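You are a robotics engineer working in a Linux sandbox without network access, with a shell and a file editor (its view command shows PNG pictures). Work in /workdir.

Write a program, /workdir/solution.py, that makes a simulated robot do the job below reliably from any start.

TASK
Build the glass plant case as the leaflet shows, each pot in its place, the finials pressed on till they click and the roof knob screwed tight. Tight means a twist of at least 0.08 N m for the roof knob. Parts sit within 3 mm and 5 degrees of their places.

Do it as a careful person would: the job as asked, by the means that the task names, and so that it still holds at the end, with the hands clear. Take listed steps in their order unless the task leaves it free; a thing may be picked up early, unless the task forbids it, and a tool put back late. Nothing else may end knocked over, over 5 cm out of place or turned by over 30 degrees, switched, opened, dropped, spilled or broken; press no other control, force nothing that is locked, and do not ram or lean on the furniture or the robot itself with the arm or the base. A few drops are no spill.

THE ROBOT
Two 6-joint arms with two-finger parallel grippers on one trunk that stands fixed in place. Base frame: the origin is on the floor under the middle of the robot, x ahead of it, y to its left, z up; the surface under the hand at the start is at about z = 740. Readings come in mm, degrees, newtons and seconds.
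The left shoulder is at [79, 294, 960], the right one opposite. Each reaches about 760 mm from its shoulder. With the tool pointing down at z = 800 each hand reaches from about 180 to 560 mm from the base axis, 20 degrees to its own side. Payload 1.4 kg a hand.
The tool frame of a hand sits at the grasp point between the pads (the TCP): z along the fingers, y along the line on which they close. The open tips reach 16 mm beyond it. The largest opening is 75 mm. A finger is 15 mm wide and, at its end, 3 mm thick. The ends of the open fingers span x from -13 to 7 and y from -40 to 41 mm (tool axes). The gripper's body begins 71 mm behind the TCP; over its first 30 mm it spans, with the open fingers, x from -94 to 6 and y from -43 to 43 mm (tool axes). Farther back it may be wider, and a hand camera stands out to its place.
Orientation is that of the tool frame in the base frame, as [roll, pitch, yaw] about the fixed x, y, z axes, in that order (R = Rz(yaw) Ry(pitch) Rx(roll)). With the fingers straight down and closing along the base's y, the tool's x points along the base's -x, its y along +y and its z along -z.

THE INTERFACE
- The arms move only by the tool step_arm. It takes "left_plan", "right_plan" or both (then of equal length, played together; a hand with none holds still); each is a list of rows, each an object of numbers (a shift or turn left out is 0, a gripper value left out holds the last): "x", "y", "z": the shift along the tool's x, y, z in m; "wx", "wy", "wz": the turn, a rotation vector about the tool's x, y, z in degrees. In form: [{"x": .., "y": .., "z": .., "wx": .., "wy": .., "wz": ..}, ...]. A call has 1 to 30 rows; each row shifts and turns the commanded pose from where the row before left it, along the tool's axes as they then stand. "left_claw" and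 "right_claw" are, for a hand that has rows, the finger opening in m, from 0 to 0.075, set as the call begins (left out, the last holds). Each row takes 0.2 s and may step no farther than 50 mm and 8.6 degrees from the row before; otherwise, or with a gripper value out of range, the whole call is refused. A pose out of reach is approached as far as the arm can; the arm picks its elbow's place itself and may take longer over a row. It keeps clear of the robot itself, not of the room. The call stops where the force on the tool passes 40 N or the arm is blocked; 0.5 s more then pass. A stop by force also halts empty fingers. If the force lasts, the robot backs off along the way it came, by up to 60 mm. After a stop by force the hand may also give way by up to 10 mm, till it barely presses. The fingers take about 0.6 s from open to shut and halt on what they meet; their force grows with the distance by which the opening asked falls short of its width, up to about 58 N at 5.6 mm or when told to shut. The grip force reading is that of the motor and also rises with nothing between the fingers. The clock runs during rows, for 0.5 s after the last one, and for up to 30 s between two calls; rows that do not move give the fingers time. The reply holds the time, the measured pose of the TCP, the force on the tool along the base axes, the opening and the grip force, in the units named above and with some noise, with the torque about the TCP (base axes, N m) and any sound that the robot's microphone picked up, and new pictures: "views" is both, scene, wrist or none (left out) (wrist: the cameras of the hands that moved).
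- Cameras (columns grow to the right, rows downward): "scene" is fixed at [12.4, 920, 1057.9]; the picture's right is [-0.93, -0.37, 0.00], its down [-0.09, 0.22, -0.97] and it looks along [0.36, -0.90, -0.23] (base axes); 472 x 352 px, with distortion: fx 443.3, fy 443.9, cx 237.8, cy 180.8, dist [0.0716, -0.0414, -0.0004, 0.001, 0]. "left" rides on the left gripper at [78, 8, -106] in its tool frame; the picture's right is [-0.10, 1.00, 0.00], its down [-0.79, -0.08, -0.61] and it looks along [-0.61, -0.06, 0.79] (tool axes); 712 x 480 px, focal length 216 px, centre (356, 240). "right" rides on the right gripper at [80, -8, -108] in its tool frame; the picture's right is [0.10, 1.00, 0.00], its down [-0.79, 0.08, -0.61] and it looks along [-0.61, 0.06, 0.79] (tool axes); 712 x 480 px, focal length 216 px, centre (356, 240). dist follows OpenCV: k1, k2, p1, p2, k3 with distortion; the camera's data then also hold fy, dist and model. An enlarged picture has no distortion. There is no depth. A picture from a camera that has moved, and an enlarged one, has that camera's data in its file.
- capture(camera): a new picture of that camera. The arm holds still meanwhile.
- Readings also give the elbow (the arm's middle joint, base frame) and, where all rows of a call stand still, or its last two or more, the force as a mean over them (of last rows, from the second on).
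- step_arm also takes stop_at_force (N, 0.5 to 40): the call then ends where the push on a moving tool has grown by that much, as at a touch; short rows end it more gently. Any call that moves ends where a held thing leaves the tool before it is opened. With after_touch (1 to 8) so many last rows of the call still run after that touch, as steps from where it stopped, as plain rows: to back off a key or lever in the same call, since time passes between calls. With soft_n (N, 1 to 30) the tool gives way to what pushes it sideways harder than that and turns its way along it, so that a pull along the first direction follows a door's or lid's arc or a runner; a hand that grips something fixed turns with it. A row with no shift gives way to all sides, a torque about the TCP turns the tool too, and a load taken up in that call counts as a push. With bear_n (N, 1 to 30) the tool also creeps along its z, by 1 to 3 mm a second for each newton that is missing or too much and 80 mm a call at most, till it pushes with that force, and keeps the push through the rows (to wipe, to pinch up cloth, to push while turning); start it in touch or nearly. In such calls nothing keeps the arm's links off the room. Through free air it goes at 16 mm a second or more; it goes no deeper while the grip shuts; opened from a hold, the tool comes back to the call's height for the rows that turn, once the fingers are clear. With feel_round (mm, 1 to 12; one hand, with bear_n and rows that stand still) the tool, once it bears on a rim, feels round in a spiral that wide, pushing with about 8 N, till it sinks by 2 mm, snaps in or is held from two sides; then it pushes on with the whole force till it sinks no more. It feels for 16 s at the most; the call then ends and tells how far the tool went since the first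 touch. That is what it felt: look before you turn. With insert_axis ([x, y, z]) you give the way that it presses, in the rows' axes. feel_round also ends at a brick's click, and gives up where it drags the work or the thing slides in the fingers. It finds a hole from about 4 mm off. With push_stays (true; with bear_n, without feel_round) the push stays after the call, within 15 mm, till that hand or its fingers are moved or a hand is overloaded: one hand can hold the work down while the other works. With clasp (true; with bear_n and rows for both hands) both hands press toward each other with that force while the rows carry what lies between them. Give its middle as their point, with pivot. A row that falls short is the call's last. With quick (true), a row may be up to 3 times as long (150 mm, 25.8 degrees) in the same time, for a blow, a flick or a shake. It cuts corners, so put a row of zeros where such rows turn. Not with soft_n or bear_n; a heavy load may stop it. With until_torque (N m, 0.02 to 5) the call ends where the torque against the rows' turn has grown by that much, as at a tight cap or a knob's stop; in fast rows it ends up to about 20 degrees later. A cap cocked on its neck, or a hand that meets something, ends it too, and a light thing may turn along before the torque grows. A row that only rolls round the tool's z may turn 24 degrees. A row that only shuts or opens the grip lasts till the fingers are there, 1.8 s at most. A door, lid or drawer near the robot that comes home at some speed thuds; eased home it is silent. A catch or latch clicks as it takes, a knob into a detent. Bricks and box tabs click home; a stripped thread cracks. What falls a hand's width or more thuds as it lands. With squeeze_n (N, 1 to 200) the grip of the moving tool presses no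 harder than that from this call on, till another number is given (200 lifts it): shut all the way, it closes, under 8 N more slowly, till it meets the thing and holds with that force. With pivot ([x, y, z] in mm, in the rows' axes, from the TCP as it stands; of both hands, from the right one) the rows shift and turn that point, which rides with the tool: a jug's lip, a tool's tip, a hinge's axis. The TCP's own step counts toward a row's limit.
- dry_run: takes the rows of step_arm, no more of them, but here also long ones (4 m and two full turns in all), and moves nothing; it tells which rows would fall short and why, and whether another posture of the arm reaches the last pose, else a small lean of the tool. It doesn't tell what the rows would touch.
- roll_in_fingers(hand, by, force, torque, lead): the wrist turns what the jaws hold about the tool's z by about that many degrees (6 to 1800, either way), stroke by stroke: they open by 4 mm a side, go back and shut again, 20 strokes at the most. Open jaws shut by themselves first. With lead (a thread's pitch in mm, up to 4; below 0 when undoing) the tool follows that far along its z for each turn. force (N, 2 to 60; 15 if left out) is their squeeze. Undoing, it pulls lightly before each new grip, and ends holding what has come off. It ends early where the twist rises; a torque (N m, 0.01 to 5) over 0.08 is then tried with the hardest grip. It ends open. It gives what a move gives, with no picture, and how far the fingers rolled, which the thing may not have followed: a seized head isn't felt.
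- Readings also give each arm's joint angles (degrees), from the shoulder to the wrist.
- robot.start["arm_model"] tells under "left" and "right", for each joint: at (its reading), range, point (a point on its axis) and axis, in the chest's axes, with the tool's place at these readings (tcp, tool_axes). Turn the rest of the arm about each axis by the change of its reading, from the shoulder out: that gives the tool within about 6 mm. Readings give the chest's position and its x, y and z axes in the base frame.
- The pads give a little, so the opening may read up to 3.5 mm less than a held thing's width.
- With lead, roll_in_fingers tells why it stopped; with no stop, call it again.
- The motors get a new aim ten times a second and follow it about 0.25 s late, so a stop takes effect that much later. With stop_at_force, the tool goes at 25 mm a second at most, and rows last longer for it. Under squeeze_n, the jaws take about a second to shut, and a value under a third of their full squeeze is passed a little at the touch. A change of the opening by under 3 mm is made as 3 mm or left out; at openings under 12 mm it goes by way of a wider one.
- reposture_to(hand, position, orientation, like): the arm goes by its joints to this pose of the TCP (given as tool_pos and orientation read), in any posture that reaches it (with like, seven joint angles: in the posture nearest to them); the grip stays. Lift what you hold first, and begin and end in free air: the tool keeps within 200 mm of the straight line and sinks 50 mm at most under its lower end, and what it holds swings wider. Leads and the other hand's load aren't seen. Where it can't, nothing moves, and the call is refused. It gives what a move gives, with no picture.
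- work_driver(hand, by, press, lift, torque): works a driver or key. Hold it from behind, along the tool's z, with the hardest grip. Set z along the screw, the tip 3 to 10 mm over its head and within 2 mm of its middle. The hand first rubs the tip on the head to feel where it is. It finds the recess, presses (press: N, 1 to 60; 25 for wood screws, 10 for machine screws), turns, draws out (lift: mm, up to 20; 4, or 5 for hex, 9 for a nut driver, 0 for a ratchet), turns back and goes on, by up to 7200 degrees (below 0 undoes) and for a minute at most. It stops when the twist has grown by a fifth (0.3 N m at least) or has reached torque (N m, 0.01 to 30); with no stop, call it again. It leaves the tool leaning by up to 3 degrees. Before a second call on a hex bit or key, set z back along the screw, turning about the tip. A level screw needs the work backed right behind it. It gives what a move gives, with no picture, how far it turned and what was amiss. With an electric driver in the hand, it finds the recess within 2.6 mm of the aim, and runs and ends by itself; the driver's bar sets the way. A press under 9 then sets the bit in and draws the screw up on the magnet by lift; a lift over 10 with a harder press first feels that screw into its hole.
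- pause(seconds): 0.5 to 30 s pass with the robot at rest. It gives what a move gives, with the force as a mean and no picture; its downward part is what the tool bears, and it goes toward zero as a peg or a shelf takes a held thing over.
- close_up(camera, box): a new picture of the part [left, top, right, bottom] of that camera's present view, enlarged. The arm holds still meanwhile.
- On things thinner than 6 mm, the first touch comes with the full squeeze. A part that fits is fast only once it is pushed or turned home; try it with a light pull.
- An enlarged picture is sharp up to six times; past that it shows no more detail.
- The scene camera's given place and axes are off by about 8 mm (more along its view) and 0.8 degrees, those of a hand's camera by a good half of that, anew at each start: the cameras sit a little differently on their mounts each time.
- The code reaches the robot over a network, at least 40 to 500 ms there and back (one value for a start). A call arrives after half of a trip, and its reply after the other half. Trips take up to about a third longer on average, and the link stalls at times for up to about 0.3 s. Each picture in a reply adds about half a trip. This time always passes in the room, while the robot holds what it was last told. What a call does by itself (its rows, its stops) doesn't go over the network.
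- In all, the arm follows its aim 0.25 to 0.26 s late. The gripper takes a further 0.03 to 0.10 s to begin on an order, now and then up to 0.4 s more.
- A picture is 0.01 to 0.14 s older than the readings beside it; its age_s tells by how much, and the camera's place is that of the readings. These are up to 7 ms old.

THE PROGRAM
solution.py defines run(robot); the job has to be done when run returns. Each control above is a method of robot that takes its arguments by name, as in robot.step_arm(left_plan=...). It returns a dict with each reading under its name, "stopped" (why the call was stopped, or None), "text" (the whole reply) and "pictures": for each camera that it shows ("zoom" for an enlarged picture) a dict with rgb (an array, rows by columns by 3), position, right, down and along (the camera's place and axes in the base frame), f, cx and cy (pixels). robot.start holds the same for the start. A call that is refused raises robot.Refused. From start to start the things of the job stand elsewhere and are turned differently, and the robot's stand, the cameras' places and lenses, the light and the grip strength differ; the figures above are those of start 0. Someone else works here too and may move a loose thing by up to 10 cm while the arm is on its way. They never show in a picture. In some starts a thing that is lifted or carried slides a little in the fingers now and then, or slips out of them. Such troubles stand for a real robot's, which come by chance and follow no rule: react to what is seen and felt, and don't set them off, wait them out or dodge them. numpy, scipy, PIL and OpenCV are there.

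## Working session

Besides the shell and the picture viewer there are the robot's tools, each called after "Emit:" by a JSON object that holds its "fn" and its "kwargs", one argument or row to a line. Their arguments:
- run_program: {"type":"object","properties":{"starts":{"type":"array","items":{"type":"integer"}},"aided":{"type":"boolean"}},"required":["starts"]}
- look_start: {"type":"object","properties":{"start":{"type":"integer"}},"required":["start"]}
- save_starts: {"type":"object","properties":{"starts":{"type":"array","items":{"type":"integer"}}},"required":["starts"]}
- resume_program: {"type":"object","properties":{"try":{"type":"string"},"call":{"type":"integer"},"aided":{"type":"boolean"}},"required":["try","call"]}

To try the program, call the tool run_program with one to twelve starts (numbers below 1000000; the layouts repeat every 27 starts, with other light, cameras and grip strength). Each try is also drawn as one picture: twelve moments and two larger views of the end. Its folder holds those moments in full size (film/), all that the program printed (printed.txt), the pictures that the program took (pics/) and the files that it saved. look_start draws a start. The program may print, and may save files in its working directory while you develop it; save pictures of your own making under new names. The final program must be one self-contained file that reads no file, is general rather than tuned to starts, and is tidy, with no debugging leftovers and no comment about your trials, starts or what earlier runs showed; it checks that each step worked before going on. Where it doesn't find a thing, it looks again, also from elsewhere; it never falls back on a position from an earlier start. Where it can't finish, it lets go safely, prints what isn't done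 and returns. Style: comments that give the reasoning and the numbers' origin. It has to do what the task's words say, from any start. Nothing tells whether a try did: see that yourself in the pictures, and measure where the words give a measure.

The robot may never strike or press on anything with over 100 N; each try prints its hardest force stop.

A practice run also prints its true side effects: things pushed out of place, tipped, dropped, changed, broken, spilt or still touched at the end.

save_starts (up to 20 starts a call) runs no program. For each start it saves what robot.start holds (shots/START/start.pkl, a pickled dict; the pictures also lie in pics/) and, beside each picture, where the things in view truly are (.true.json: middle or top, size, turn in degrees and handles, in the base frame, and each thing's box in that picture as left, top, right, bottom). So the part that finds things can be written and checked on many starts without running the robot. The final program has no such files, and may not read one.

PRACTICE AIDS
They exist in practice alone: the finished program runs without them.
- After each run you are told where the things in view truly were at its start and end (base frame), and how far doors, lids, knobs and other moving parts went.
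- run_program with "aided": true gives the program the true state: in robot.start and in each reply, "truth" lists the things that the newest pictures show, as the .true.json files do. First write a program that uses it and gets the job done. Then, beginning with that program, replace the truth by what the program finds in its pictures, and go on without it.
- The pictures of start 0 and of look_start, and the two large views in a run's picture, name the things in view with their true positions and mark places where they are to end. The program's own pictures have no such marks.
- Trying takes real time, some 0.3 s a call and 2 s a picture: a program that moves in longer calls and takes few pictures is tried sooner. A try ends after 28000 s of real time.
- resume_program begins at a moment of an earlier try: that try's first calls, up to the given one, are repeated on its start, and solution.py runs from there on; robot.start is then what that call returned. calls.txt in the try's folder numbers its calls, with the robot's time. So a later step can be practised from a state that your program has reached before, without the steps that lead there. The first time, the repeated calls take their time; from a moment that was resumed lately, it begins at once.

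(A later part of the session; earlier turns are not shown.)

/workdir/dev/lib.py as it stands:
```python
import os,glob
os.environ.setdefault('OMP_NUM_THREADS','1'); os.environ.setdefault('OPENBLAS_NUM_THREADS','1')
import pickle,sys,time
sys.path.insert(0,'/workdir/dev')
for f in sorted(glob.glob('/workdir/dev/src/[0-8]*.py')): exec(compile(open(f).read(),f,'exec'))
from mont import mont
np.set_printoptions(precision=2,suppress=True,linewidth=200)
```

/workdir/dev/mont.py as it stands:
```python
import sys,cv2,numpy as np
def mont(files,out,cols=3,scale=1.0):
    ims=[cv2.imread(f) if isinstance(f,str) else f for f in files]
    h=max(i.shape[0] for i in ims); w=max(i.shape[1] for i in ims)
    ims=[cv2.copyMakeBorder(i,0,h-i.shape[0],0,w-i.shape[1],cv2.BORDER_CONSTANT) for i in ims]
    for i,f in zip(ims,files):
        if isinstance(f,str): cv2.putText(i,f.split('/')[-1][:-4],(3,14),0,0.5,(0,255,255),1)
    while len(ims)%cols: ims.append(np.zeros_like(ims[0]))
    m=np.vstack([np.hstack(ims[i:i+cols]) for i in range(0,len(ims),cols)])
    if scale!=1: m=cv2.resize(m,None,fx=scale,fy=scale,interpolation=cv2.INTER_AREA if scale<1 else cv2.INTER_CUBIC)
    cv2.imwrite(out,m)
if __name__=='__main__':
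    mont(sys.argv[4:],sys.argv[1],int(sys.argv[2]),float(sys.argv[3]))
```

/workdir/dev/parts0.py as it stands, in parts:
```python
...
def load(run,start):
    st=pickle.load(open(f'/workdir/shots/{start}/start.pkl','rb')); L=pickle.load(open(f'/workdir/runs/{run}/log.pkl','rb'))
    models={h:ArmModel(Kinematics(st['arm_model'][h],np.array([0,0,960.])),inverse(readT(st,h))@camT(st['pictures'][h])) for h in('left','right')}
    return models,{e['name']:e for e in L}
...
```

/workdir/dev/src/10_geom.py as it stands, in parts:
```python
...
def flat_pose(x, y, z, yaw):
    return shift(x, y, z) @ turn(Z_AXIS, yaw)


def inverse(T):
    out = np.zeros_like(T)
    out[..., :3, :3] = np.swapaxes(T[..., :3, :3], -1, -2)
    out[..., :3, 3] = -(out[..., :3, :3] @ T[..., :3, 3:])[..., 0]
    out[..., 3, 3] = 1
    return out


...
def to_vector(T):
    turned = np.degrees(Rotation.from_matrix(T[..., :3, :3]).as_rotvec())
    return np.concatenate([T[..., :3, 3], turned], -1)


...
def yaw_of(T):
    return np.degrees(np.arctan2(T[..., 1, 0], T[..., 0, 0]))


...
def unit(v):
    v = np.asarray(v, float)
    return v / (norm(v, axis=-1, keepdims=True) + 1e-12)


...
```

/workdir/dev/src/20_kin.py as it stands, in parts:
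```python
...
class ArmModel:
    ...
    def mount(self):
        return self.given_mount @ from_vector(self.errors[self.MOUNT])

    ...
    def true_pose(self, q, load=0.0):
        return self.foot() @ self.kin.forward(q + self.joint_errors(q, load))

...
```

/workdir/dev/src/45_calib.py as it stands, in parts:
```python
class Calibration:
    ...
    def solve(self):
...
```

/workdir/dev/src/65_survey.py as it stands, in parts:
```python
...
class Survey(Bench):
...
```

Emit:
{"fn": "run_program", "kwargs": {
  "starts": [0,1,2,4,5,6,7,8,10,11,13,14]
}}

```text
start 0: the program ran to its end; ended at 136 s after 66 calls; force stops 0; side effects: none; picture: runs/013_start0/film.png
truly, at the start (base frame, mm): case plinth middle [496.0, 80.0, 752.0], turned 24.0 degrees; pot grid middle [286.0, 249.0, 758.0], turned -98.0 degrees; orange thumb pot middle [206.0, 394.0, 773.0], turned 180.0 degrees; blue thumb pot middle [338.0, 504.0, 773.0], turned 42.0 degrees; yellow thumb pot middle [442.0, 477.0, 773.0], turned -97.0 degrees; white thumb pot middle [279.0, 395.0, 773.0], turned 50.0 degrees; corner post middle [348.0, -360.0, 819.0], turned -93.0 degrees; corner post middle [394.0, -363.0, 819.0], turned -93.0 degrees; corner post middle [440.0, -365.0, 819.0], turned -93.0 degrees; corner post middle [485.0, -368.0, 819.0], turned -93.0 degrees; short pane middle [379.0, 348.0, 799.0], turned -95.0 degrees; short pane middle [415.0, 345.0, 799.0], turned -95.0 degrees; long pane middle [451.0, 342.0, 799.0], turned -95.0 degrees; long pane middle [486.0, 338.0, 799.0], turned -95.0 degrees; top frame middle [348.0, -180.0, 745.0], turned -87.0 degrees; glazed roof middle [576.0, -248.0, 775.0], turned 85.0 degrees
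truly, at the end (base frame, mm): case plinth middle [496.0, 80.0, 752.0], turned 24.0 degrees; pot grid middle [286.0, 249.0, 758.0], turned -98.0 degrees; orange thumb pot middle [206.0, 394.0, 773.0], turned 180.0 degrees; blue thumb pot middle [338.0, 504.0, 773.0], turned 42.0 degrees; yellow thumb pot middle [442.0, 477.0, 773.0], turned -97.0 degrees; white thumb pot middle [279.0, 395.0, 773.0], turned 50.0 degrees; corner post middle [348.0, -360.0, 819.0], turned -93.0 degrees; corner post middle [394.0, -363.0, 819.0], turned -93.0 degrees; corner post middle [440.0, -365.0, 819.0], turned -93.0 degrees; corner post middle [485.0, -368.0, 819.0], turned -93.0 degrees; short pane middle [379.0, 348.0, 799.0], turned -95.0 degrees; short pane middle [415.0, 345.0, 799.0], turned -95.0 degrees; long pane middle [451.0, 342.0, 799.0], turned -95.0 degrees; long pane middle [486.0, 338.0, 799.0], turned -95.0 degrees; top frame middle [348.0, -180.0, 745.0], turned -87.0 degrees; glazed roof middle [576.0, -248.0, 775.0], turned 85.0 degrees
[0.85 0.95 0.97 0.98 1.   0.93] [12.6  3.7  2.1  2.1  0.6  1.2] 2
[0.87 0.96 0.99 0.89 0.95 0.95] [24.1  3.7  3.1  3.7  1.4  1.6] 2
[504.17  76.57] 23.388034178897055 136.7361273765564

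start 1: the program ran to its end; ended at 109 s after 66 calls; force stops 0; side effects: none; picture: runs/013_start1/film.png
truly, at the start (base frame, mm): case plinth middle [476.0, 82.0, 752.0], turned -86.0 degrees; pot grid middle [374.0, 292.0, 758.0], turned 84.0 degrees; orange thumb pot middle [317.0, 131.0, 773.0], turned 7.0 degrees; blue thumb pot middle [462.0, 464.0, 773.0], turned 61.0 degrees; yellow thumb pot middle [280.0, 257.0, 773.0], turned 53.0 degrees; white thumb pot middle [355.0, 420.0, 773.0], turned -143.0 degrees; corner post middle [438.0, -280.0, 819.0], turned -113.0 degrees; corner post middle [480.0, -297.0, 819.0], turned -113.0 degrees; corner post middle [523.0, -315.0, 819.0], turned -113.0 degrees; corner post middle [565.0, -333.0, 819.0], turned -113.0 degrees; short pane middle [491.0, 303.0, 799.0], turned -73.0 degrees; short pane middle [526.0, 314.0, 799.0], turned -73.0 degrees; long pane middle [560.0, 324.0, 799.0], turned -73.0 degrees; long pane middle [594.0, 335.0, 799.0], turned -73.0 degrees; top frame middle [372.0, -128.0, 745.0], turned -90.0 degrees; glazed roof middle [568.0, -125.0, 775.0], turned 88.0 degrees
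truly, at the end (base frame, mm): case plinth middle [476.0, 82.0, 752.0], turned -86.0 degrees; pot grid middle [374.0, 292.0, 758.0], turned 84.0 degrees; orange thumb pot middle [317.0, 131.0, 773.0], turned 7.0 degrees; blue thumb pot middle [462.0, 464.0, 773.0], turned 61.0 degrees; yellow thumb pot middle [280.0, 257.0, 773.0], turned 53.0 degrees; white thumb pot middle [355.0, 420.0, 773.0], turned -143.0 degrees; corner post middle [438.0, -280.0, 819.0], turned -113.0 degrees; corner post middle [480.0, -297.0, 819.0], turned -113.0 degrees; corner post middle [523.0, -315.0, 819.0], turned -113.0 degrees; corner post middle [565.0, -333.0, 819.0], turned -113.0 degrees; short pane middle [491.0, 303.0, 799.0], turned -73.0 degrees; short pane middle [526.0, 314.0, 799.0], turned -73.0 degrees; long pane middle [560.0, 324.0, 799.0], turned -73.0 degrees; long pane middle [594.0, 335.0, 799.0], turned -73.0 degrees; top frame middle [372.0, -128.0, 745.0], turned -90.0 degrees; glazed roof middle [568.0, -125.0, 775.0], turned 88.0 degrees
[0.92 0.95 0.97 0.97 0.99 0.99] [5.2 4.1 2.5 1.8 2.7 1.7] 2
[0.81 0.85 0.83 0.94 0.9  0.89] [13.6 10.8  3.6  3.6  2.2  1.5] 2
[474.79  87.64] 94.54510793628162 118.01265406608582

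start 2: the program ran to its end; ended at 107 s after 66 calls; force stops 0; side effects: none; picture: runs/013_start2/film.png
truly, at the start (base frame, mm): case plinth middle [437.0, 200.0, 752.0], turned -90.0 degrees; pot grid middle [346.0, 400.0, 758.0], turned -54.0 degrees; orange thumb pot middle [488.0, 594.0, 773.0], turned -161.0 degrees; blue thumb pot middle [360.0, 608.0, 773.0], turned -65.0 degrees; yellow thumb pot middle [306.0, 146.0, 773.0], turned -19.0 degrees; white thumb pot middle [347.0, 537.0, 773.0], turned 36.0 degrees; corner post middle [559.0, -174.0, 819.0], turned -97.0 degrees; corner post middle [605.0, -180.0, 819.0], turned -97.0 degrees; corner post middle [651.0, -186.0, 819.0], turned -97.0 degrees; corner post middle [696.0, -192.0, 819.0], turned -97.0 degrees; short pane middle [510.0, 401.0, 799.0], turned -75.0 degrees; short pane middle [544.0, 410.0, 799.0], turned -75.0 degrees; long pane middle [579.0, 419.0, 799.0], turned -75.0 degrees; long pane middle [614.0, 429.0, 799.0], turned -75.0 degrees; top frame middle [373.0, -6.0, 745.0], turned -179.0 degrees; glazed roof middle [561.0, -19.0, 775.0], turned -116.0 degrees
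truly, at the end (base frame, mm): case plinth middle [437.0, 200.0, 752.0], turned -90.0 degrees; pot grid middle [346.0, 400.0, 758.0], turned -54.0 degrees; orange thumb pot middle [488.0, 594.0, 773.0], turned -161.0 degrees; blue thumb pot middle [360.0, 608.0, 773.0], turned -65.0 degrees; yellow thumb pot middle [306.0, 146.0, 773.0], turned -19.0 degrees; white thumb pot middle [347.0, 537.0, 773.0], turned 36.0 degrees; corner post middle [559.0, -174.0, 819.0], turned -97.0 degrees; corner post middle [605.0, -180.0, 819.0], turned -97.0 degrees; corner post middle [651.0, -186.0, 819.0], turned -97.0 degrees; corner post middle [696.0, -192.0, 819.0], turned -97.0 degrees; short pane middle [510.0, 401.0, 799.0], turned -75.0 degrees; short pane middle [544.0, 410.0, 799.0], turned -75.0 degrees; long pane middle [579.0, 419.0, 799.0], turned -75.0 degrees; long pane middle [614.0, 429.0, 799.0], turned -75.0 degrees; top frame middle [373.0, -6.0, 745.0], turned -179.0 degrees; glazed roof middle [561.0, -19.0, 775.0], turned -116.0 degrees
[0.84] [3.5] 2
[0.83 0.99 0.99 0.98 0.95 0.88] [10.   7.3  4.   3.3  2.1  4.2] 2
[440.65 203.48] 89.7792809860539 115.33563733100891

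start 4: the program ran to its end; ended at 137 s after 66 calls; force stops 0; side effects: none; picture: runs/013_start4/film.png
truly, at the start (base frame, mm): case plinth middle [537.0, 69.0, 752.0], turned -41.0 degrees; pot grid middle [377.0, 344.0, 758.0], turned 21.0 degrees; orange thumb pot middle [645.0, 505.0, 773.0], turned 19.0 degrees; blue thumb pot middle [361.0, 463.0, 773.0], turned -173.0 degrees; yellow thumb pot middle [324.0, 181.0, 773.0], turned 20.0 degrees; white thumb pot middle [429.0, 549.0, 773.0], turned -4.0 degrees; corner post middle [456.0, -308.0, 819.0], turned -94.0 degrees; corner post middle [501.0, -312.0, 819.0], turned -94.0 degrees; corner post middle [547.0, -315.0, 819.0], turned -94.0 degrees; corner post middle [593.0, -318.0, 819.0], turned -94.0 degrees; short pane middle [531.0, 361.0, 799.0], turned -96.0 degrees; short pane middle [566.0, 358.0, 799.0], turned -96.0 degrees; long pane middle [602.0, 354.0, 799.0], turned -96.0 degrees; long pane middle [638.0, 350.0, 799.0], turned -96.0 degrees; top frame middle [324.0, -92.0, 745.0], turned -94.0 degrees; glazed roof middle [523.0, -139.0, 775.0], turned 2.0 degrees
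truly, at the end (base frame, mm): case plinth middle [537.0, 69.0, 752.0], turned -41.0 degrees; pot grid middle [377.0, 344.0, 758.0], turned 21.0 degrees; orange thumb pot middle [645.0, 505.0, 773.0], turned 19.0 degrees; blue thumb pot middle [361.0, 463.0, 773.0], turned -173.0 degrees; yellow thumb pot middle [324.0, 181.0, 773.0], turned 20.0 degrees; white thumb pot middle [429.0, 549.0, 773.0], turned -4.0 degrees; corner post middle [456.0, -308.0, 819.0], turned -94.0 degrees; corner post middle [501.0, -312.0, 819.0], turned -94.0 degrees; corner post middle [547.0, -315.0, 819.0], turned -94.0 degrees; corner post middle [593.0, -318.0, 819.0], turned -94.0 degrees; short pane middle [531.0, 361.0, 799.0], turned -96.0 degrees; short pane middle [566.0, 358.0, 799.0], turned -96.0 degrees; long pane middle [602.0, 354.0, 799.0], turned -96.0 degrees; long pane middle [638.0, 350.0, 799.0], turned -96.0 degrees; top frame middle [324.0, -92.0, 745.0], turned -94.0 degrees; glazed roof middle [523.0, -139.0, 775.0], turned 2.0 degrees
[0.74] [8.3] 2
[0.9  0.98 0.98 0.95 1.   0.95] [25.2  8.6  2.6  5.7  0.9  1.7] 2
[522.66  81.88] 141.15846683210796 135.00959038734436

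start 5: the program ran to its end; ended at 127 s after 66 calls; force stops 0; side effects: none; picture: runs/013_start5/film.png
truly, at the start (base frame, mm): case plinth middle [475.0, 198.0, 752.0], turned -102.0 degrees; pot grid middle [326.0, 422.0, 758.0], turned -81.0 degrees; orange thumb pot middle [294.0, 140.0, 773.0], turned 170.0 degrees; blue thumb pot middle [420.0, 555.0, 773.0], turned 156.0 degrees; yellow thumb pot middle [432.0, 439.0, 773.0], turned -100.0 degrees; white thumb pot middle [523.0, 571.0, 773.0], turned 126.0 degrees; corner post middle [372.0, -199.0, 819.0], turned -124.0 degrees; corner post middle [410.0, -225.0, 819.0], turned -124.0 degrees; corner post middle [449.0, -250.0, 819.0], turned -124.0 degrees; corner post middle [487.0, -276.0, 819.0], turned -124.0 degrees; short pane middle [520.0, 424.0, 799.0], turned -82.0 degrees; short pane middle [555.0, 429.0, 799.0], turned -82.0 degrees; long pane middle [591.0, 434.0, 799.0], turned -82.0 degrees; long pane middle [627.0, 439.0, 799.0], turned -82.0 degrees; top frame middle [351.0, -11.0, 745.0], turned 173.0 degrees; glazed roof middle [532.0, -17.0, 775.0], turned -90.0 degrees
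truly, at the end (base frame, mm): case plinth middle [475.0, 198.0, 752.0], turned -102.0 degrees; pot grid middle [326.0, 422.0, 758.0], turned -81.0 degrees; orange thumb pot middle [294.0, 140.0, 773.0], turned 170.0 degrees; blue thumb pot middle [420.0, 555.0, 773.0], turned 156.0 degrees; yellow thumb pot middle [432.0, 439.0, 773.0], turned -100.0 degrees; white thumb pot middle [523.0, 571.0, 773.0], turned 126.0 degrees; corner post middle [372.0, -199.0, 819.0], turned -124.0 degrees; corner post middle [410.0, -225.0, 819.0], turned -124.0 degrees; corner post middle [449.0, -250.0, 819.0], turned -124.0 degrees; corner post middle [487.0, -276.0, 819.0], turned -124.0 degrees; short pane middle [520.0, 424.0, 799.0], turned -82.0 degrees; short pane middle [555.0, 429.0, 799.0], turned -82.0 degrees; long pane middle [591.0, 434.0, 799.0], turned -82.0 degrees; long pane middle [627.0, 439.0, 799.0], turned -82.0 degrees; top frame middle [351.0, -11.0, 745.0], turned 173.0 degrees; glazed roof middle [532.0, -17.0, 775.0], turned -90.0 degrees
[0.84 0.96 0.97 0.93 0.97 0.93] [2.3 9.6 2.5 1.6 1.9 3. ] 2
[0.82 0.91 0.99 0.98 1.   0.89] [7.4 9.5 2.6 2.5 1.2 1.6] 2
[479.57 190.74] 77.20436502086456 132.81251907348633

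start 6: the program ran to its end; ended at 113 s after 66 calls; force stops 0; side effects: none; picture: runs/013_start6/film.png
truly, at the start (base frame, mm): case plinth middle [567.0, 74.0, 752.0], turned 175.0 degrees; pot grid middle [310.0, 321.0, 758.0], turned -73.0 degrees; orange thumb pot middle [352.0, 145.0, 773.0], turned 4.0 degrees; blue thumb pot middle [418.0, 161.0, 773.0], turned -50.0 degrees; yellow thumb pot middle [455.0, 579.0, 773.0], turned 8.0 degrees; white thumb pot middle [348.0, 533.0, 773.0], turned 19.0 degrees; corner post middle [394.0, -325.0, 819.0], turned -76.0 degrees; corner post middle [439.0, -314.0, 819.0], turned -76.0 degrees; corner post middle [483.0, -303.0, 819.0], turned -76.0 degrees; corner post middle [528.0, -291.0, 819.0], turned -76.0 degrees; short pane middle [433.0, 413.0, 799.0], turned -92.0 degrees; short pane middle [469.0, 411.0, 799.0], turned -92.0 degrees; long pane middle [505.0, 410.0, 799.0], turned -92.0 degrees; long pane middle [541.0, 409.0, 799.0], turned -92.0 degrees; top frame middle [371.0, -56.0, 745.0], turned -90.0 degrees; glazed roof middle [535.0, -118.0, 775.0], turned -12.0 degrees
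truly, at the end (base frame, mm): case plinth middle [567.0, 74.0, 752.0], turned 175.0 degrees; pot grid middle [310.0, 321.0, 758.0], turned -73.0 degrees; orange thumb pot middle [352.0, 145.0, 773.0], turned 4.0 degrees; blue thumb pot middle [418.0, 161.0, 773.0], turned -50.0 degrees; yellow thumb pot middle [455.0, 579.0, 773.0], turned 8.0 degrees; white thumb pot middle [348.0, 533.0, 773.0], turned 19.0 degrees; corner post middle [394.0, -325.0, 819.0], turned -76.0 degrees; corner post middle [439.0, -314.0, 819.0], turned -76.0 degrees; corner post middle [483.0, -303.0, 819.0], turned -76.0 degrees; corner post middle [528.0, -291.0, 819.0], turned -76.0 degrees; short pane middle [433.0, 413.0, 799.0], turned -92.0 degrees; short pane middle [469.0, 411.0, 799.0], turned -92.0 degrees; long pane middle [505.0, 410.0, 799.0], turned -92.0 degrees; long pane middle [541.0, 409.0, 799.0], turned -92.0 degrees; top frame middle [371.0, -56.0, 745.0], turned -90.0 degrees; glazed roof middle [535.0, -118.0, 775.0], turned -12.0 degrees
[0.77 0.93 0.98 0.95 0.97 0.96] [10.7  6.1  0.8  1.5  1.6  1. ] 2
[0.75 0.91 0.87 0.86 0.88 0.94] [18.9  9.3  2.   1.3  1.6  0.8] 2
[576.95  67.79] 174.87502657317356 117.40351796150208

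start 7: the program ran to its end; ended at 128 s after 66 calls; force stops 0; side effects: none; picture: runs/013_start7/film.png
truly, at the start (base frame, mm): case plinth middle [514.0, 91.0, 752.0], turned 154.0 degrees; pot grid middle [388.0, 336.0, 758.0], turned 29.0 degrees; orange thumb pot middle [434.0, 455.0, 773.0], turned 57.0 degrees; blue thumb pot middle [281.0, 501.0, 773.0], turned 131.0 degrees; yellow thumb pot middle [332.0, 192.0, 773.0], turned -175.0 degrees; white thumb pot middle [381.0, 521.0, 773.0], turned -168.0 degrees; corner post middle [347.0, -317.0, 819.0], turned -100.0 degrees; corner post middle [392.0, -325.0, 819.0], turned -100.0 degrees; corner post middle [438.0, -332.0, 819.0], turned -100.0 degrees; corner post middle [483.0, -340.0, 819.0], turned -100.0 degrees; short pane middle [541.0, 363.0, 799.0], turned -90.0 degrees; short pane middle [577.0, 363.0, 799.0], turned -90.0 degrees; long pane middle [613.0, 363.0, 799.0], turned -90.0 degrees; long pane middle [649.0, 363.0, 799.0], turned -90.0 degrees; top frame middle [385.0, -169.0, 745.0], turned -93.0 degrees; glazed roof middle [604.0, -119.0, 775.0], turned 1.0 degrees
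truly, at the end (base frame, mm): case plinth middle [514.0, 91.0, 752.0], turned 154.0 degrees; pot grid middle [388.0, 336.0, 758.0], turned 29.0 degrees; orange thumb pot middle [434.0, 455.0, 773.0], turned 57.0 degrees; blue thumb pot middle [281.0, 501.0, 773.0], turned 131.0 degrees; yellow thumb pot middle [332.0, 192.0, 773.0], turned -175.0 degrees; white thumb pot middle [381.0, 521.0, 773.0], turned -168.0 degrees; corner post middle [347.0, -317.0, 819.0], turned -100.0 degrees; corner post middle [392.0, -325.0, 819.0], turned -100.0 degrees; corner post middle [438.0, -332.0, 819.0], turned -100.0 degrees; corner post middle [483.0, -340.0, 819.0], turned -100.0 degrees; short pane middle [541.0, 363.0, 799.0], turned -90.0 degrees; short pane middle [577.0, 363.0, 799.0], turned -90.0 degrees; long pane middle [613.0, 363.0, 799.0], turned -90.0 degrees; long pane middle [649.0, 363.0, 799.0], turned -90.0 degrees; top frame middle [385.0, -169.0, 745.0], turned -93.0 degrees; glazed roof middle [604.0, -119.0, 775.0], turned 1.0 degrees
[0.91 0.93 0.88 0.93 0.94 0.84] [7.7 3.  8.5 2.1 1.7 1.4] 2
[0.94 0.96 0.97 0.98 0.93 0.97] [13.6  6.6  5.9  1.5  2.5  3.9] 2
[511.2  94.9] 154.20621672040937 132.86039185523987

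start 8: the program ran to its end; ended at 109 s after 66 calls; force stops 0; side effects: none; picture: runs/013_start8/film.png
truly, at the start (base frame, mm): case plinth middle [446.0, -45.0, 752.0], turned 29.0 degrees; pot grid middle [229.0, 85.0, 758.0], turned -54.0 degrees; orange thumb pot middle [403.0, 363.0, 773.0], turned 24.0 degrees; blue thumb pot middle [244.0, 250.0, 773.0], turned -93.0 degrees; yellow thumb pot middle [333.0, 304.0, 773.0], turned 179.0 degrees; white thumb pot middle [236.0, 392.0, 773.0], turned 154.0 degrees; corner post middle [355.0, -482.0, 819.0], turned -87.0 degrees; corner post middle [401.0, -480.0, 819.0], turned -87.0 degrees; corner post middle [447.0, -477.0, 819.0], turned -87.0 degrees; corner post middle [493.0, -475.0, 819.0], turned -87.0 degrees; short pane middle [405.0, 191.0, 799.0], turned -96.0 degrees; short pane middle [441.0, 187.0, 799.0], turned -96.0 degrees; long pane middle [477.0, 184.0, 799.0], turned -96.0 degrees; long pane middle [513.0, 180.0, 799.0], turned -96.0 degrees; top frame middle [274.0, -323.0, 745.0], turned -83.0 degrees; glazed roof middle [455.0, -270.0, 775.0], turned 163.0 degrees
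truly, at the end (base frame, mm): case plinth middle [446.0, -45.0, 752.0], turned 29.0 degrees; pot grid middle [229.0, 85.0, 758.0], turned -54.0 degrees; orange thumb pot middle [403.0, 363.0, 773.0], turned 24.0 degrees; blue thumb pot middle [244.0, 250.0, 773.0], turned -93.0 degrees; yellow thumb pot middle [333.0, 304.0, 773.0], turned 179.0 degrees; white thumb pot middle [236.0, 392.0, 773.0], turned 154.0 degrees; corner post middle [355.0, -482.0, 819.0], turned -87.0 degrees; corner post middle [401.0, -480.0, 819.0], turned -87.0 degrees; corner post middle [447.0, -477.0, 819.0], turned -87.0 degrees; corner post middle [493.0, -475.0, 819.0], turned -87.0 degrees; short pane middle [405.0, 191.0, 799.0], turned -96.0 degrees; short pane middle [441.0, 187.0, 799.0], turned -96.0 degrees; long pane middle [477.0, 184.0, 799.0], turned -96.0 degrees; long pane middle [513.0, 180.0, 799.0], turned -96.0 degrees; top frame middle [274.0, -323.0, 745.0], turned -83.0 degrees; glazed roof middle [455.0, -270.0, 775.0], turned 163.0 degrees
[0.89 0.93 0.99 0.97 0.94 0.91] [2.9 4.9 1.1 1.4 0.9 1.5] 2
[0.87 0.95 0.98 0.95 0.96 1.  ] [19.3  3.3  6.9  3.   1.3  0.7] 2
[441.21 -47.3 ] 27.925528924061755 105.90590500831604

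start 10: the program ran to its end; ended at 129 s after 66 calls; force stops 0; side effects: none; picture: runs/013_start10/film.png
truly, at the start (base frame, mm): case plinth middle [351.0, 90.0, 752.0], turned 172.0 degrees; pot grid middle [360.0, 279.0, 758.0], turned 89.0 degrees; orange thumb pot middle [262.0, 314.0, 773.0], turned 158.0 degrees; blue thumb pot middle [393.0, 440.0, 773.0], turned -126.0 degrees; yellow thumb pot middle [312.0, 505.0, 773.0], turned 17.0 degrees; white thumb pot middle [271.0, 390.0, 773.0], turned 20.0 degrees; corner post middle [426.0, -336.0, 819.0], turned -89.0 degrees; corner post middle [472.0, -335.0, 819.0], turned -89.0 degrees; corner post middle [518.0, -335.0, 819.0], turned -89.0 degrees; corner post middle [564.0, -334.0, 819.0], turned -89.0 degrees; short pane middle [470.0, 327.0, 799.0], turned -102.0 degrees; short pane middle [505.0, 320.0, 799.0], turned -102.0 degrees; long pane middle [541.0, 312.0, 799.0], turned -102.0 degrees; long pane middle [576.0, 305.0, 799.0], turned -102.0 degrees; top frame middle [314.0, -139.0, 745.0], turned -98.0 degrees; glazed roof middle [489.0, -174.0, 775.0], turned 116.0 degrees
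truly, at the end (base frame, mm): case plinth middle [351.0, 90.0, 752.0], turned 172.0 degrees; pot grid middle [360.0, 279.0, 758.0], turned 89.0 degrees; orange thumb pot middle [262.0, 314.0, 773.0], turned 158.0 degrees; blue thumb pot middle [393.0, 440.0, 773.0], turned -126.0 degrees; yellow thumb pot middle [312.0, 505.0, 773.0], turned 17.0 degrees; white thumb pot middle [271.0, 390.0, 773.0], turned 20.0 degrees; corner post middle [426.0, -336.0, 819.0], turned -89.0 degrees; corner post middle [472.0, -335.0, 819.0], turned -89.0 degrees; corner post middle [518.0, -335.0, 819.0], turned -89.0 degrees; corner post middle [564.0, -334.0, 819.0], turned -89.0 degrees; short pane middle [470.0, 327.0, 799.0], turned -102.0 degrees; short pane middle [505.0, 320.0, 799.0], turned -102.0 degrees; long pane middle [541.0, 312.0, 799.0], turned -102.0 degrees; long pane middle [576.0, 305.0, 799.0], turned -102.0 degrees; top frame middle [314.0, -139.0, 745.0], turned -98.0 degrees; glazed roof middle [489.0, -174.0, 775.0], turned 116.0 degrees
[0.86 0.93 0.96 0.91 0.91 0.97] [4.  6.1 1.1 2.  1.3 1.4] 2
[0.95 0.93 0.97 0.97 0.97 1.  ] [15.3  4.2  4.3  4.   2.6  1.2] 2
[346.65  95.75] 172.94519536541628 118.60417914390564

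start 11: the program ran to its end; ended at 106 s after 66 calls; force stops 0; side effects: none; picture: runs/013_start11/film.png
truly, at the start (base frame, mm): case plinth middle [296.0, 63.0, 752.0], turned -63.0 degrees; pot grid middle [210.0, 346.0, 758.0], turned 103.0 degrees; orange thumb pot middle [326.0, 366.0, 773.0], turned -33.0 degrees; blue thumb pot middle [428.0, 447.0, 773.0], turned -81.0 degrees; yellow thumb pot middle [354.0, 477.0, 773.0], turned -178.0 degrees; white thumb pot middle [256.0, 478.0, 773.0], turned -42.0 degrees; corner post middle [474.0, -234.0, 819.0], turned -100.0 degrees; corner post middle [520.0, -242.0, 819.0], turned -100.0 degrees; corner post middle [565.0, -251.0, 819.0], turned -100.0 degrees; corner post middle [610.0, -259.0, 819.0], turned -100.0 degrees; short pane middle [404.0, 293.0, 799.0], turned -90.0 degrees; short pane middle [440.0, 293.0, 799.0], turned -90.0 degrees; long pane middle [476.0, 293.0, 799.0], turned -90.0 degrees; long pane middle [512.0, 293.0, 799.0], turned -90.0 degrees; top frame middle [338.0, -184.0, 745.0], turned 106.0 degrees; glazed roof middle [516.0, -20.0, 775.0], turned 70.0 degrees
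truly, at the end (base frame, mm): case plinth middle [296.0, 63.0, 752.0], turned -63.0 degrees; orange thumb pot middle [326.0, 366.0, 773.0], turned -33.0 degrees; blue thumb pot middle [428.0, 447.0, 773.0], turned -81.0 degrees; corner post middle [474.0, -234.0, 819.0], turned -100.0 degrees; corner post middle [520.0, -242.0, 819.0], turned -100.0 degrees; corner post middle [565.0, -251.0, 819.0], turned -100.0 degrees; corner post middle [610.0, -259.0, 819.0], turned -100.0 degrees; short pane middle [404.0, 293.0, 799.0], turned -90.0 degrees; short pane middle [440.0, 293.0, 799.0], turned -90.0 degrees; long pane middle [476.0, 293.0, 799.0], turned -90.0 degrees; long pane middle [512.0, 293.0, 799.0], turned -90.0 degrees; top frame middle [338.0, -184.0, 745.0], turned 106.0 degrees; glazed roof middle [516.0, -20.0, 775.0], turned 70.0 degrees; finial middle [357.0, -357.0, 747.0], turned -129.0 degrees; finial middle [482.0, -441.0, 747.0], turned 2.0 degrees; finial middle [469.0, -361.0, 747.0], turned 165.0 degrees
[0.97 0.93 0.92 0.92 0.96 0.98] [ 3.6  3.2 12.9  4.1  1.7  0.7] 2
[0.92 0.72 0.96 0.89 0.88 0.95] [7.9 2.5 2.7 5.5 3.1 2.2] 2
[295.99  67.04] 118.55414269058431 102.20977306365967

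start 13: the program ran to its end; ended at 108 s after 66 calls; force stops 0; side effects: none; picture: runs/013_start13/film.png
truly, at the start (base frame, mm): case plinth middle [456.0, 112.0, 752.0], turned -1.0 degrees; pot grid middle [372.0, 305.0, 758.0], turned -82.0 degrees; orange thumb pot middle [300.0, 425.0, 773.0], turned 100.0 degrees; blue thumb pot middle [496.0, 382.0, 773.0], turned -92.0 degrees; yellow thumb pot middle [311.0, 116.0, 773.0], turned -12.0 degrees; white thumb pot middle [576.0, 514.0, 773.0], turned 157.0 degrees; corner post middle [396.0, -285.0, 819.0], turned -84.0 degrees; corner post middle [442.0, -281.0, 819.0], turned -84.0 degrees; corner post middle [488.0, -276.0, 819.0], turned -84.0 degrees; corner post middle [534.0, -272.0, 819.0], turned -84.0 degrees; short pane middle [550.0, 295.0, 799.0], turned -90.0 degrees; short pane middle [586.0, 294.0, 799.0], turned -90.0 degrees; long pane middle [622.0, 294.0, 799.0], turned -90.0 degrees; long pane middle [658.0, 294.0, 799.0], turned -90.0 degrees; top frame middle [388.0, -132.0, 745.0], turned -90.0 degrees; glazed roof middle [538.0, -127.0, 775.0], turned 77.0 degrees
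truly, at the end (base frame, mm): case plinth middle [456.0, 112.0, 752.0], turned -1.0 degrees; pot grid middle [372.0, 305.0, 758.0], turned -82.0 degrees; orange thumb pot middle [300.0, 425.0, 773.0], turned 100.0 degrees; blue thumb pot middle [496.0, 382.0, 773.0], turned -92.0 degrees; yellow thumb pot middle [311.0, 116.0, 773.0], turned -12.0 degrees; white thumb pot middle [576.0, 514.0, 773.0], turned 157.0 degrees; corner post middle [396.0, -285.0, 819.0], turned -84.0 degrees; corner post middle [442.0, -281.0, 819.0], turned -84.0 degrees; corner post middle [488.0, -276.0, 819.0], turned -84.0 degrees; corner post middle [534.0, -272.0, 819.0], turned -84.0 degrees; short pane middle [550.0, 295.0, 799.0], turned -90.0 degrees; short pane middle [586.0, 294.0, 799.0], turned -90.0 degrees; long pane middle [622.0, 294.0, 799.0], turned -90.0 degrees; long pane middle [658.0, 294.0, 799.0], turned -90.0 degrees; top frame middle [388.0, -132.0, 745.0], turned -90.0 degrees; glazed roof middle [538.0, -127.0, 775.0], turned 77.0 degrees
[0.81 0.92 0.98 0.91 0.96 0.95] [ 0.9 13.1  1.8  1.5  2.   2.6] 2
[0.81 0.9  0.84 0.89 0.86 0.83] [8.1 6.1 4.7 3.8 2.  2.3] 2
[455.58 111.27] -1.6769028887331305 114.6705150604248

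start 14: the program ran to its end; ended at 134 s after 66 calls; force stops 0; side effects: none; picture: runs/013_start14/film.png
truly, at the start (base frame, mm): case plinth middle [445.0, 94.0, 752.0], turned -96.0 degrees; pot grid middle [340.0, 297.0, 758.0], turned -90.0 degrees; orange thumb pot middle [424.0, 439.0, 773.0], turned -42.0 degrees; blue thumb pot middle [410.0, 542.0, 773.0], turned -173.0 degrees; yellow thumb pot middle [514.0, 515.0, 773.0], turned -34.0 degrees; white thumb pot middle [428.0, 313.0, 773.0], turned 5.0 degrees; corner post middle [508.0, -305.0, 819.0], turned -91.0 degrees; corner post middle [554.0, -305.0, 819.0], turned -91.0 degrees; corner post middle [600.0, -306.0, 819.0], turned -91.0 degrees; corner post middle [646.0, -307.0, 819.0], turned -91.0 degrees; short pane middle [490.0, 334.0, 799.0], turned -96.0 degrees; short pane middle [525.0, 331.0, 799.0], turned -96.0 degrees; long pane middle [561.0, 327.0, 799.0], turned -96.0 degrees; long pane middle [597.0, 323.0, 799.0], turned -96.0 degrees; top frame middle [380.0, -145.0, 745.0], turned -89.0 degrees; glazed roof middle [383.0, -408.0, 775.0], turned -8.0 degrees
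truly, at the end (base frame, mm): case plinth middle [445.0, 94.0, 752.0], turned -96.0 degrees; pot grid middle [340.0, 297.0, 758.0], turned -90.0 degrees; orange thumb pot middle [424.0, 439.0, 773.0], turned -42.0 degrees; blue thumb pot middle [410.0, 542.0, 773.0], turned -173.0 degrees; yellow thumb pot middle [514.0, 515.0, 773.0], turned -34.0 degrees; white thumb pot middle [428.0, 313.0, 773.0], turned 5.0 degrees; corner post middle [508.0, -305.0, 819.0], turned -91.0 degrees; corner post middle [554.0, -305.0, 819.0], turned -91.0 degrees; corner post middle [600.0, -306.0, 819.0], turned -91.0 degrees; corner post middle [646.0, -307.0, 819.0], turned -91.0 degrees; short pane middle [490.0, 334.0, 799.0], turned -96.0 degrees; short pane middle [525.0, 331.0, 799.0], turned -96.0 degrees; long pane middle [561.0, 327.0, 799.0], turned -96.0 degrees; long pane middle [597.0, 323.0, 799.0], turned -96.0 degrees; top frame middle [380.0, -145.0, 745.0], turned -89.0 degrees; glazed roof middle [383.0, -408.0, 775.0], turned -8.0 degrees
[0.91 0.94 0.98 1.   0.95 0.98] [1.1 8.9 1.1 3.2 1.2 0.3] 2
[0.88 0.99 1.   1.   0.97 0.94] [11.1  4.8  2.2  3.   2.8  2.5] 2
[445.73  93.87] 83.99607742023323 117.11567544937134
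```

```bash
cd /workdir && ls runs/013_start2/pics | head -30; python3 dev/mont.py pics/m.png 4 0.55 $(ls runs/013_start2/pics/*.png | sed -n 4,11p) $(ls runs/013_start4/pics/*.png | sed -n 4,11p); cat > /tmp/a.py <<'EOF'
import sys; sys.path.insert(0,'/workdir/dev')
from lib import *
for s in (2,4):
    c=pickle.load(open(f'/workdir/runs/013_start{s}/cal.pkl','rb')); print(c['errors'][0]); print(c['sightings']['left'][0][0])
EOF
python3 /tmp/a.py
```

```text
000_left.json
000_left.png
000_right.json
000_right.png
000_scene.json
000_scene.png
002_zoom.json
002_zoom.png
004_zoom.json
004_zoom.png
008_left.json
008_left.png
011_zoom.json
011_zoom.png
014_zoom.json
014_zoom.png
016_zoom.json
016_zoom.png
018_zoom.json
018_zoom.png
021_zoom.json
021_zoom.png
025_zoom.json
025_zoom.png
027_zoom.json
027_zoom.png
029_zoom.json
029_zoom.png
032_zoom.json
032_zoom.png
[-1.48  0.7  -0.52  0.82 -0.1   3.17  0.    0.   -0.    0.01  0.   -0.   -0.    0.   -0.    0.    0.   -0.    0.25 -1.24  0.91  0.04  0.03  0.05 -4.78  4.84  1.57 -0.13  0.19  0.06]
[42.22 13.67 86.36 68.57 93.33 16.87]
[-0.   -0.63  1.21  1.02 -1.08 -3.8   0.   -0.    0.01  0.01  0.   -0.   -0.   -0.    0.    0.    0.   -0.    0.34  2.14 -0.2  -0.17  0.1  -0.01 -1.1  -1.92  0.43 -0.25 -0.04  0.09]
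[42.18 13.71 85.56 69.47 93.5  16.74]
```

View /workdir/pics/m.png

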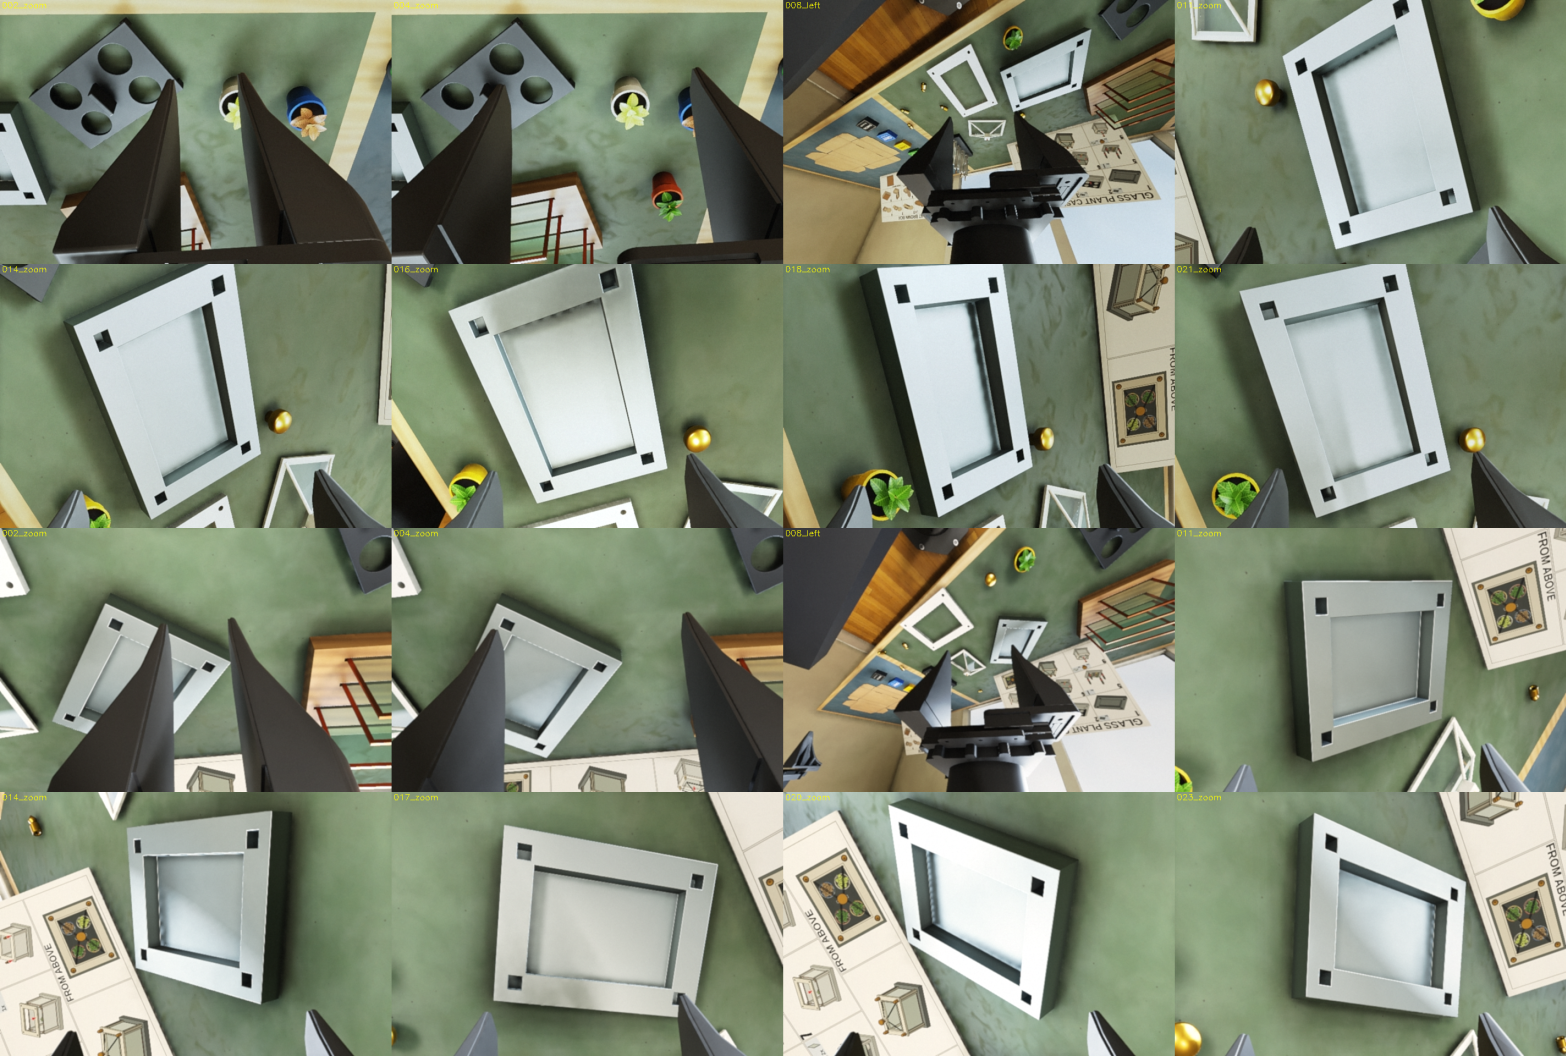

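```bash
cd /workdir && cat > dev/t_cal.py <<'EOF'
from lib import *
class R: pass
for run in sorted(glob.glob('/workdir/runs/013_*')):
    c=pickle.load(open(run+'/cal.pkl','rb')); r=R(); r.start=c['start']; b=Survey(r); C=b.calibration
    C.fingers=c['fingers']; P=c['plinth']
    for a,e in zip(b.arms,c['errors']): a.model.errors=e.copy()
    C.resting={'plinth':np.array([*P[:3,3],yaw_of(P)])}; C.sightings=c['sightings']
    t=time.time(); C.solve(); t=time.time()-t; P=flat_pose(*C.resting['plinth']); out=[]
    for a in b.arms:
        E=np.array([to_vector(inverse(P)@a.model.true_pose(q)@a.model.mount()@seen) for q,l,seen,w,_ in C.sightings[a.hand]])
        out.append((np.sqrt((E[:,:3]**2).sum(1).mean()),np.sqrt((E[:,3:]**2).sum(1).mean()),norm(a.model.errors/a.model.SPREAD)))
    print(run[-7:],np.array(out).ravel(),round(t,2),b.arms[0].model.errors[:6],b.arms[1].model.errors[:6])
EOF
cd dev && python3 t_cal.py
```

```text
_start0 [0.62 0.35 3.32 1.4  0.14 2.36] 0.26 [ 1.23  0.05  1.11 -3.8   2.57  0.62] [-0.38 -0.01  0.34 -1.38  1.01  1.21]
_start1 [1.15 0.29 1.42 1.15 0.37 2.21] 0.26 [-1.02  0.11  0.5   1.05  0.13  0.65] [ 1.55  0.3  -0.4  -1.35  1.77 -3.65]
start10 [0.59 0.29 2.23 1.32 0.19 2.91] 0.29 [-1.08  0.1  -0.23  2.29 -1.48 -2.73] [ 0.23  0.32 -0.22 -0.41 -2.04  1.36]
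start11 [0.62 0.17 2.13 1.97 0.29 2.03] 0.25 [-0.78  0.11  0.26  0.92  0.2   0.18] [ 1.28  0.17 -0.09 -1.18  1.96  2.38]
start13 [1.41 0.23 3.05 1.33 0.31 2.25] 0.26 [ 0.37  0.78  0.22  0.22  0.42 -3.08] [-0.08  0.07  0.68 -0.13  0.8   1.1 ]
start14 [0.71 0.24 2.36 1.58 0.19 2.87] 0.26 [-0.27 -0.25  0.3  -0.02 -0.52 -0.34] [-0.38  0.44  0.45 -0.2  -1.51 -2.56]
_start2 [0.05 0.07 2.22 1.67 0.41 2.3 ] 0.25 [-1.47  0.7  -0.52  0.82 -0.1   3.17] [-0.53  0.89  0.02 -0.42 -2.16 -1.11]
_start4 [0.17 0.14 1.76 1.28 0.13 1.42] 0.27 [-0.   -0.63  1.21  1.02 -1.08 -3.8 ] [ 1.27 -0.24  0.64 -0.03 -1.29  1.02]
_start5 [0.88 0.24 2.34 1.01 0.3  3.16] 0.3 [ 0.16 -0.68  0.34 -1.29 -1.47  0.57] [-0.41 -0.46  0.37  0.07  0.45 -3.73]
_start6 [0.99 0.17 2.29 0.75 0.34 2.26] 0.28 [ 0.29 -0.41  0.24 -2.94  0.16  1.5 ] [-0.65  0.22  0.14 -1.81  0.14 -1.51]
_start7 [0.83 0.3  2.51 1.65 0.13 1.97] 0.29 [-0.8  -0.38  0.17  1.15 -0.97  1.82] [ 0.3   0.82  0.22 -0.28 -0.73  2.01]
_start8 [0.66 0.16 1.72 0.78 0.27 3.11] 0.24 [ 0.58  0.03  0.59 -0.06 -0.06 -3.12] [-0.72  0.11  0.83  1.34 -0.84  1.71]
```

```bash
cd /workdir/dev && cat >> t_cal.py <<'EOF'
    if run[-2:] in('11','t7','14'):
      for a in b.arms:
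        for q,l,seen,w,_ in C.sightings[a.hand]:
            cam=a.model.true_pose(q)@a.model.mount(); f=cam@seen; d=f[:3,3]-P[:3,3]; ray=unit(f[:3,3]-cam[:3,3])
            print('  ',a.hand[0],q.round(),round(norm(seen[:3,3])),d,round(d@ray,1),to_vector(inverse(P)@f)[3:])
EOF
python3 t_cal.py | grep -A12 -E "t11|t7|t14" | grep "^  " | head -40
```

```text
   l [42. 14. 85. 69. 93. 17.] 354 [0.26 0.16 0.81] -0.7 [-0.06  0.01 -0.05]
   l [ 46. -14. 120.  58.  90. -89.] 373 [-0.56 -0.19 -0.24] 0.3 [ 0.28 -0.01 -0.13]
   l [-13. -11. 117.  80.  51.  22.] 452 [ 0.2   0.47 -0.04] -0.1 [-0.03 -0.07  0.17]
   l [ 99. -12. 117.  81. 125. -23.] 451 [ 0.22 -0.66  0.23] 0.1 [-0.05  0.09 -0.08]
   l [ 72.  26.  80.  84. 112. -61.] 374 [-0.22  0.33 -0.23] 0.2 [-0.01 -0.03 -0.1 ]
   l [ 44. -13. 119.  58.  89.  88.] 371 [ 0.1  -0.28 -0.26] 0.3 [-0.02  0.07  0.13]
   r [51. 27. 68. 75. 95. 25.] 362 [ 0.31 -0.23 -0.55] 0.5 [-0.    0.43 -0.12]
   r [ 68. -55. 152.  40.  97.  96.] 450 [-0.18  0.55 -0.45] 0.4 [ 0.22  0.02 -0.09]
   r [  2. -11. 133.  54.  38.  26.] 450 [0.4  0.94 0.24] 0.5 [-0.17 -0.05  0.08]
   r [ 98. -16. 127.  52. 135. -10.] 447 [-4.07  1.08 -1.14] -0.3 [0.12 0.12 0.4 ]
   r [  50.  -24.  122.   54.   86. -100.] 450 [ 0.21 -1.12  0.19] -0.8 [ 0.01 -0.05  0.03]
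   r [ 82.  23.  87.  69. 117. -64.] 373 [ 0.02 -0.62  0.68] -0.8 [ 0.08 -0.05 -0.06]
   l [42. 14. 86. 69. 93. 17.] 414 [ 0.35  0.42 -0.31] 0.4 [-0.42 -0.14  0.14]
   l [  14.  -56.  152.   39.   80. -100.] 464 [ 0.19  0.41 -0.49] 0.2 [ 0.13 -0.04  0.  ]
   l [-25.  -9. 132.  54.  41.  28.] 455 [0.77 0.38 0.27] 0.1 [-0.12 -0.03  0.14]
   l [ 82. -10. 132.  54. 140. -26.] 458 [-0.29 -1.    0.11] -0.0 [ 0.02  0.06 -0.14]
   l [ 3. 25. 84. 69. 62. 61.] 379 [-0.48  0.03  0.14] -0.2 [0.06 0.02 0.11]
   l [ 29.  10.  97.  59.  90. -89.] 377 [-0.08 -0.15 -0.  ] 0.1 [ 0.09 -0.   -0.13]
   r [50. 26. 69. 74. 95. 25.] 411 [-1.25 -1.09  1.21] -2.0 [-0.15  0.14 -0.16]
   r [ 39. -22. 140.  17.  86. -93.] 437 [ 1.55 -1.75 -0.05] -0.8 [ 0.2   0.06 -0.05]
   r [ 10.   4. 121.  33.  45.  56.] 433 [ 0.42 -0.02  0.43] -0.1 [-0.02 -0.02 -0.15]
   r [ 81.   2. 122.  31. 136. -51.] 432 [-0.56  0.55  0.26] -0.3 [ 0.07 -0.05  0.17]
   r [ 46.  37.  58.  69.  91. -87.] 360 [ 0.78  0.26 -0.39] 0.4 [-0.01 -0.03  0.09]
   r [ 52. -22. 141.  16.  95.  97.] 432 [-1.27  1.29 -0.5 ] -0.2 [ 0.06  0.11 -0.1 ]
   l [42. 13. 87. 69. 93. 17.] 442 [-0.28 -0.07 -0.03] -0.2 [-0.6   0.25 -0.03]
   l [ 18. -36. 148.  22.  86. -96.] 441 [ 1.4  0.7 -0.2] 0.4 [ 0.16 -0.07  0.06]
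   l [-17.  -3. 128.  39.  44.  42.] 437 [0.18 0.66 0.32] -0.4 [-0.1   0.06  0.1 ]
   l [ 2. 37. 66. 72. 62. 63.] 364 [-0.28 -0.42  0.04] -0.0 [0.   0.01 0.11]
   l [ 48.  37.  66.  73. 119. -66.] 363 [ 0.42 -0.63  0.06] 0.1 [ 0.07 -0.08 -0.15]
   l [ 34. -36. 148.  23.  97.  95.] 440 [-0.11  0.19 -0.36] 0.2 [-0.04  0.01  0.06]
   r [50. 28. 66. 75. 95. 25.] 469 [-0.02  0.78  0.09] 0.1 [-0.16 -0.02  0.04]
   r [ 35. -10. 133.  12.  86. -95.] 450 [ 0.89 -2.3  -0.72] -0.8 [ 0.07 -0.03 -0.05]
   r [  9.  12. 113.  29.  46.  55.] 451 [0.43 0.41 0.65] -0.0 [ 0.1   0.06 -0.08]
   r [ 71.  10. 115.  27. 133. -61.] 448 [-0.3  -0.33 -0.16] -0.2 [-0.   -0.02  0.1 ]
   r [ 11.  34.  70.  63.  54. -94.] 452 [-0.76 -0.3  -0.37] 0.0 [-0.06  0.06  0.12]
   r [ 46.  -9. 132.  12.  93.  92.] 450 [-0.08  2.7   0.08] 0.4 [ 0.04 -0.11  0.08]
```

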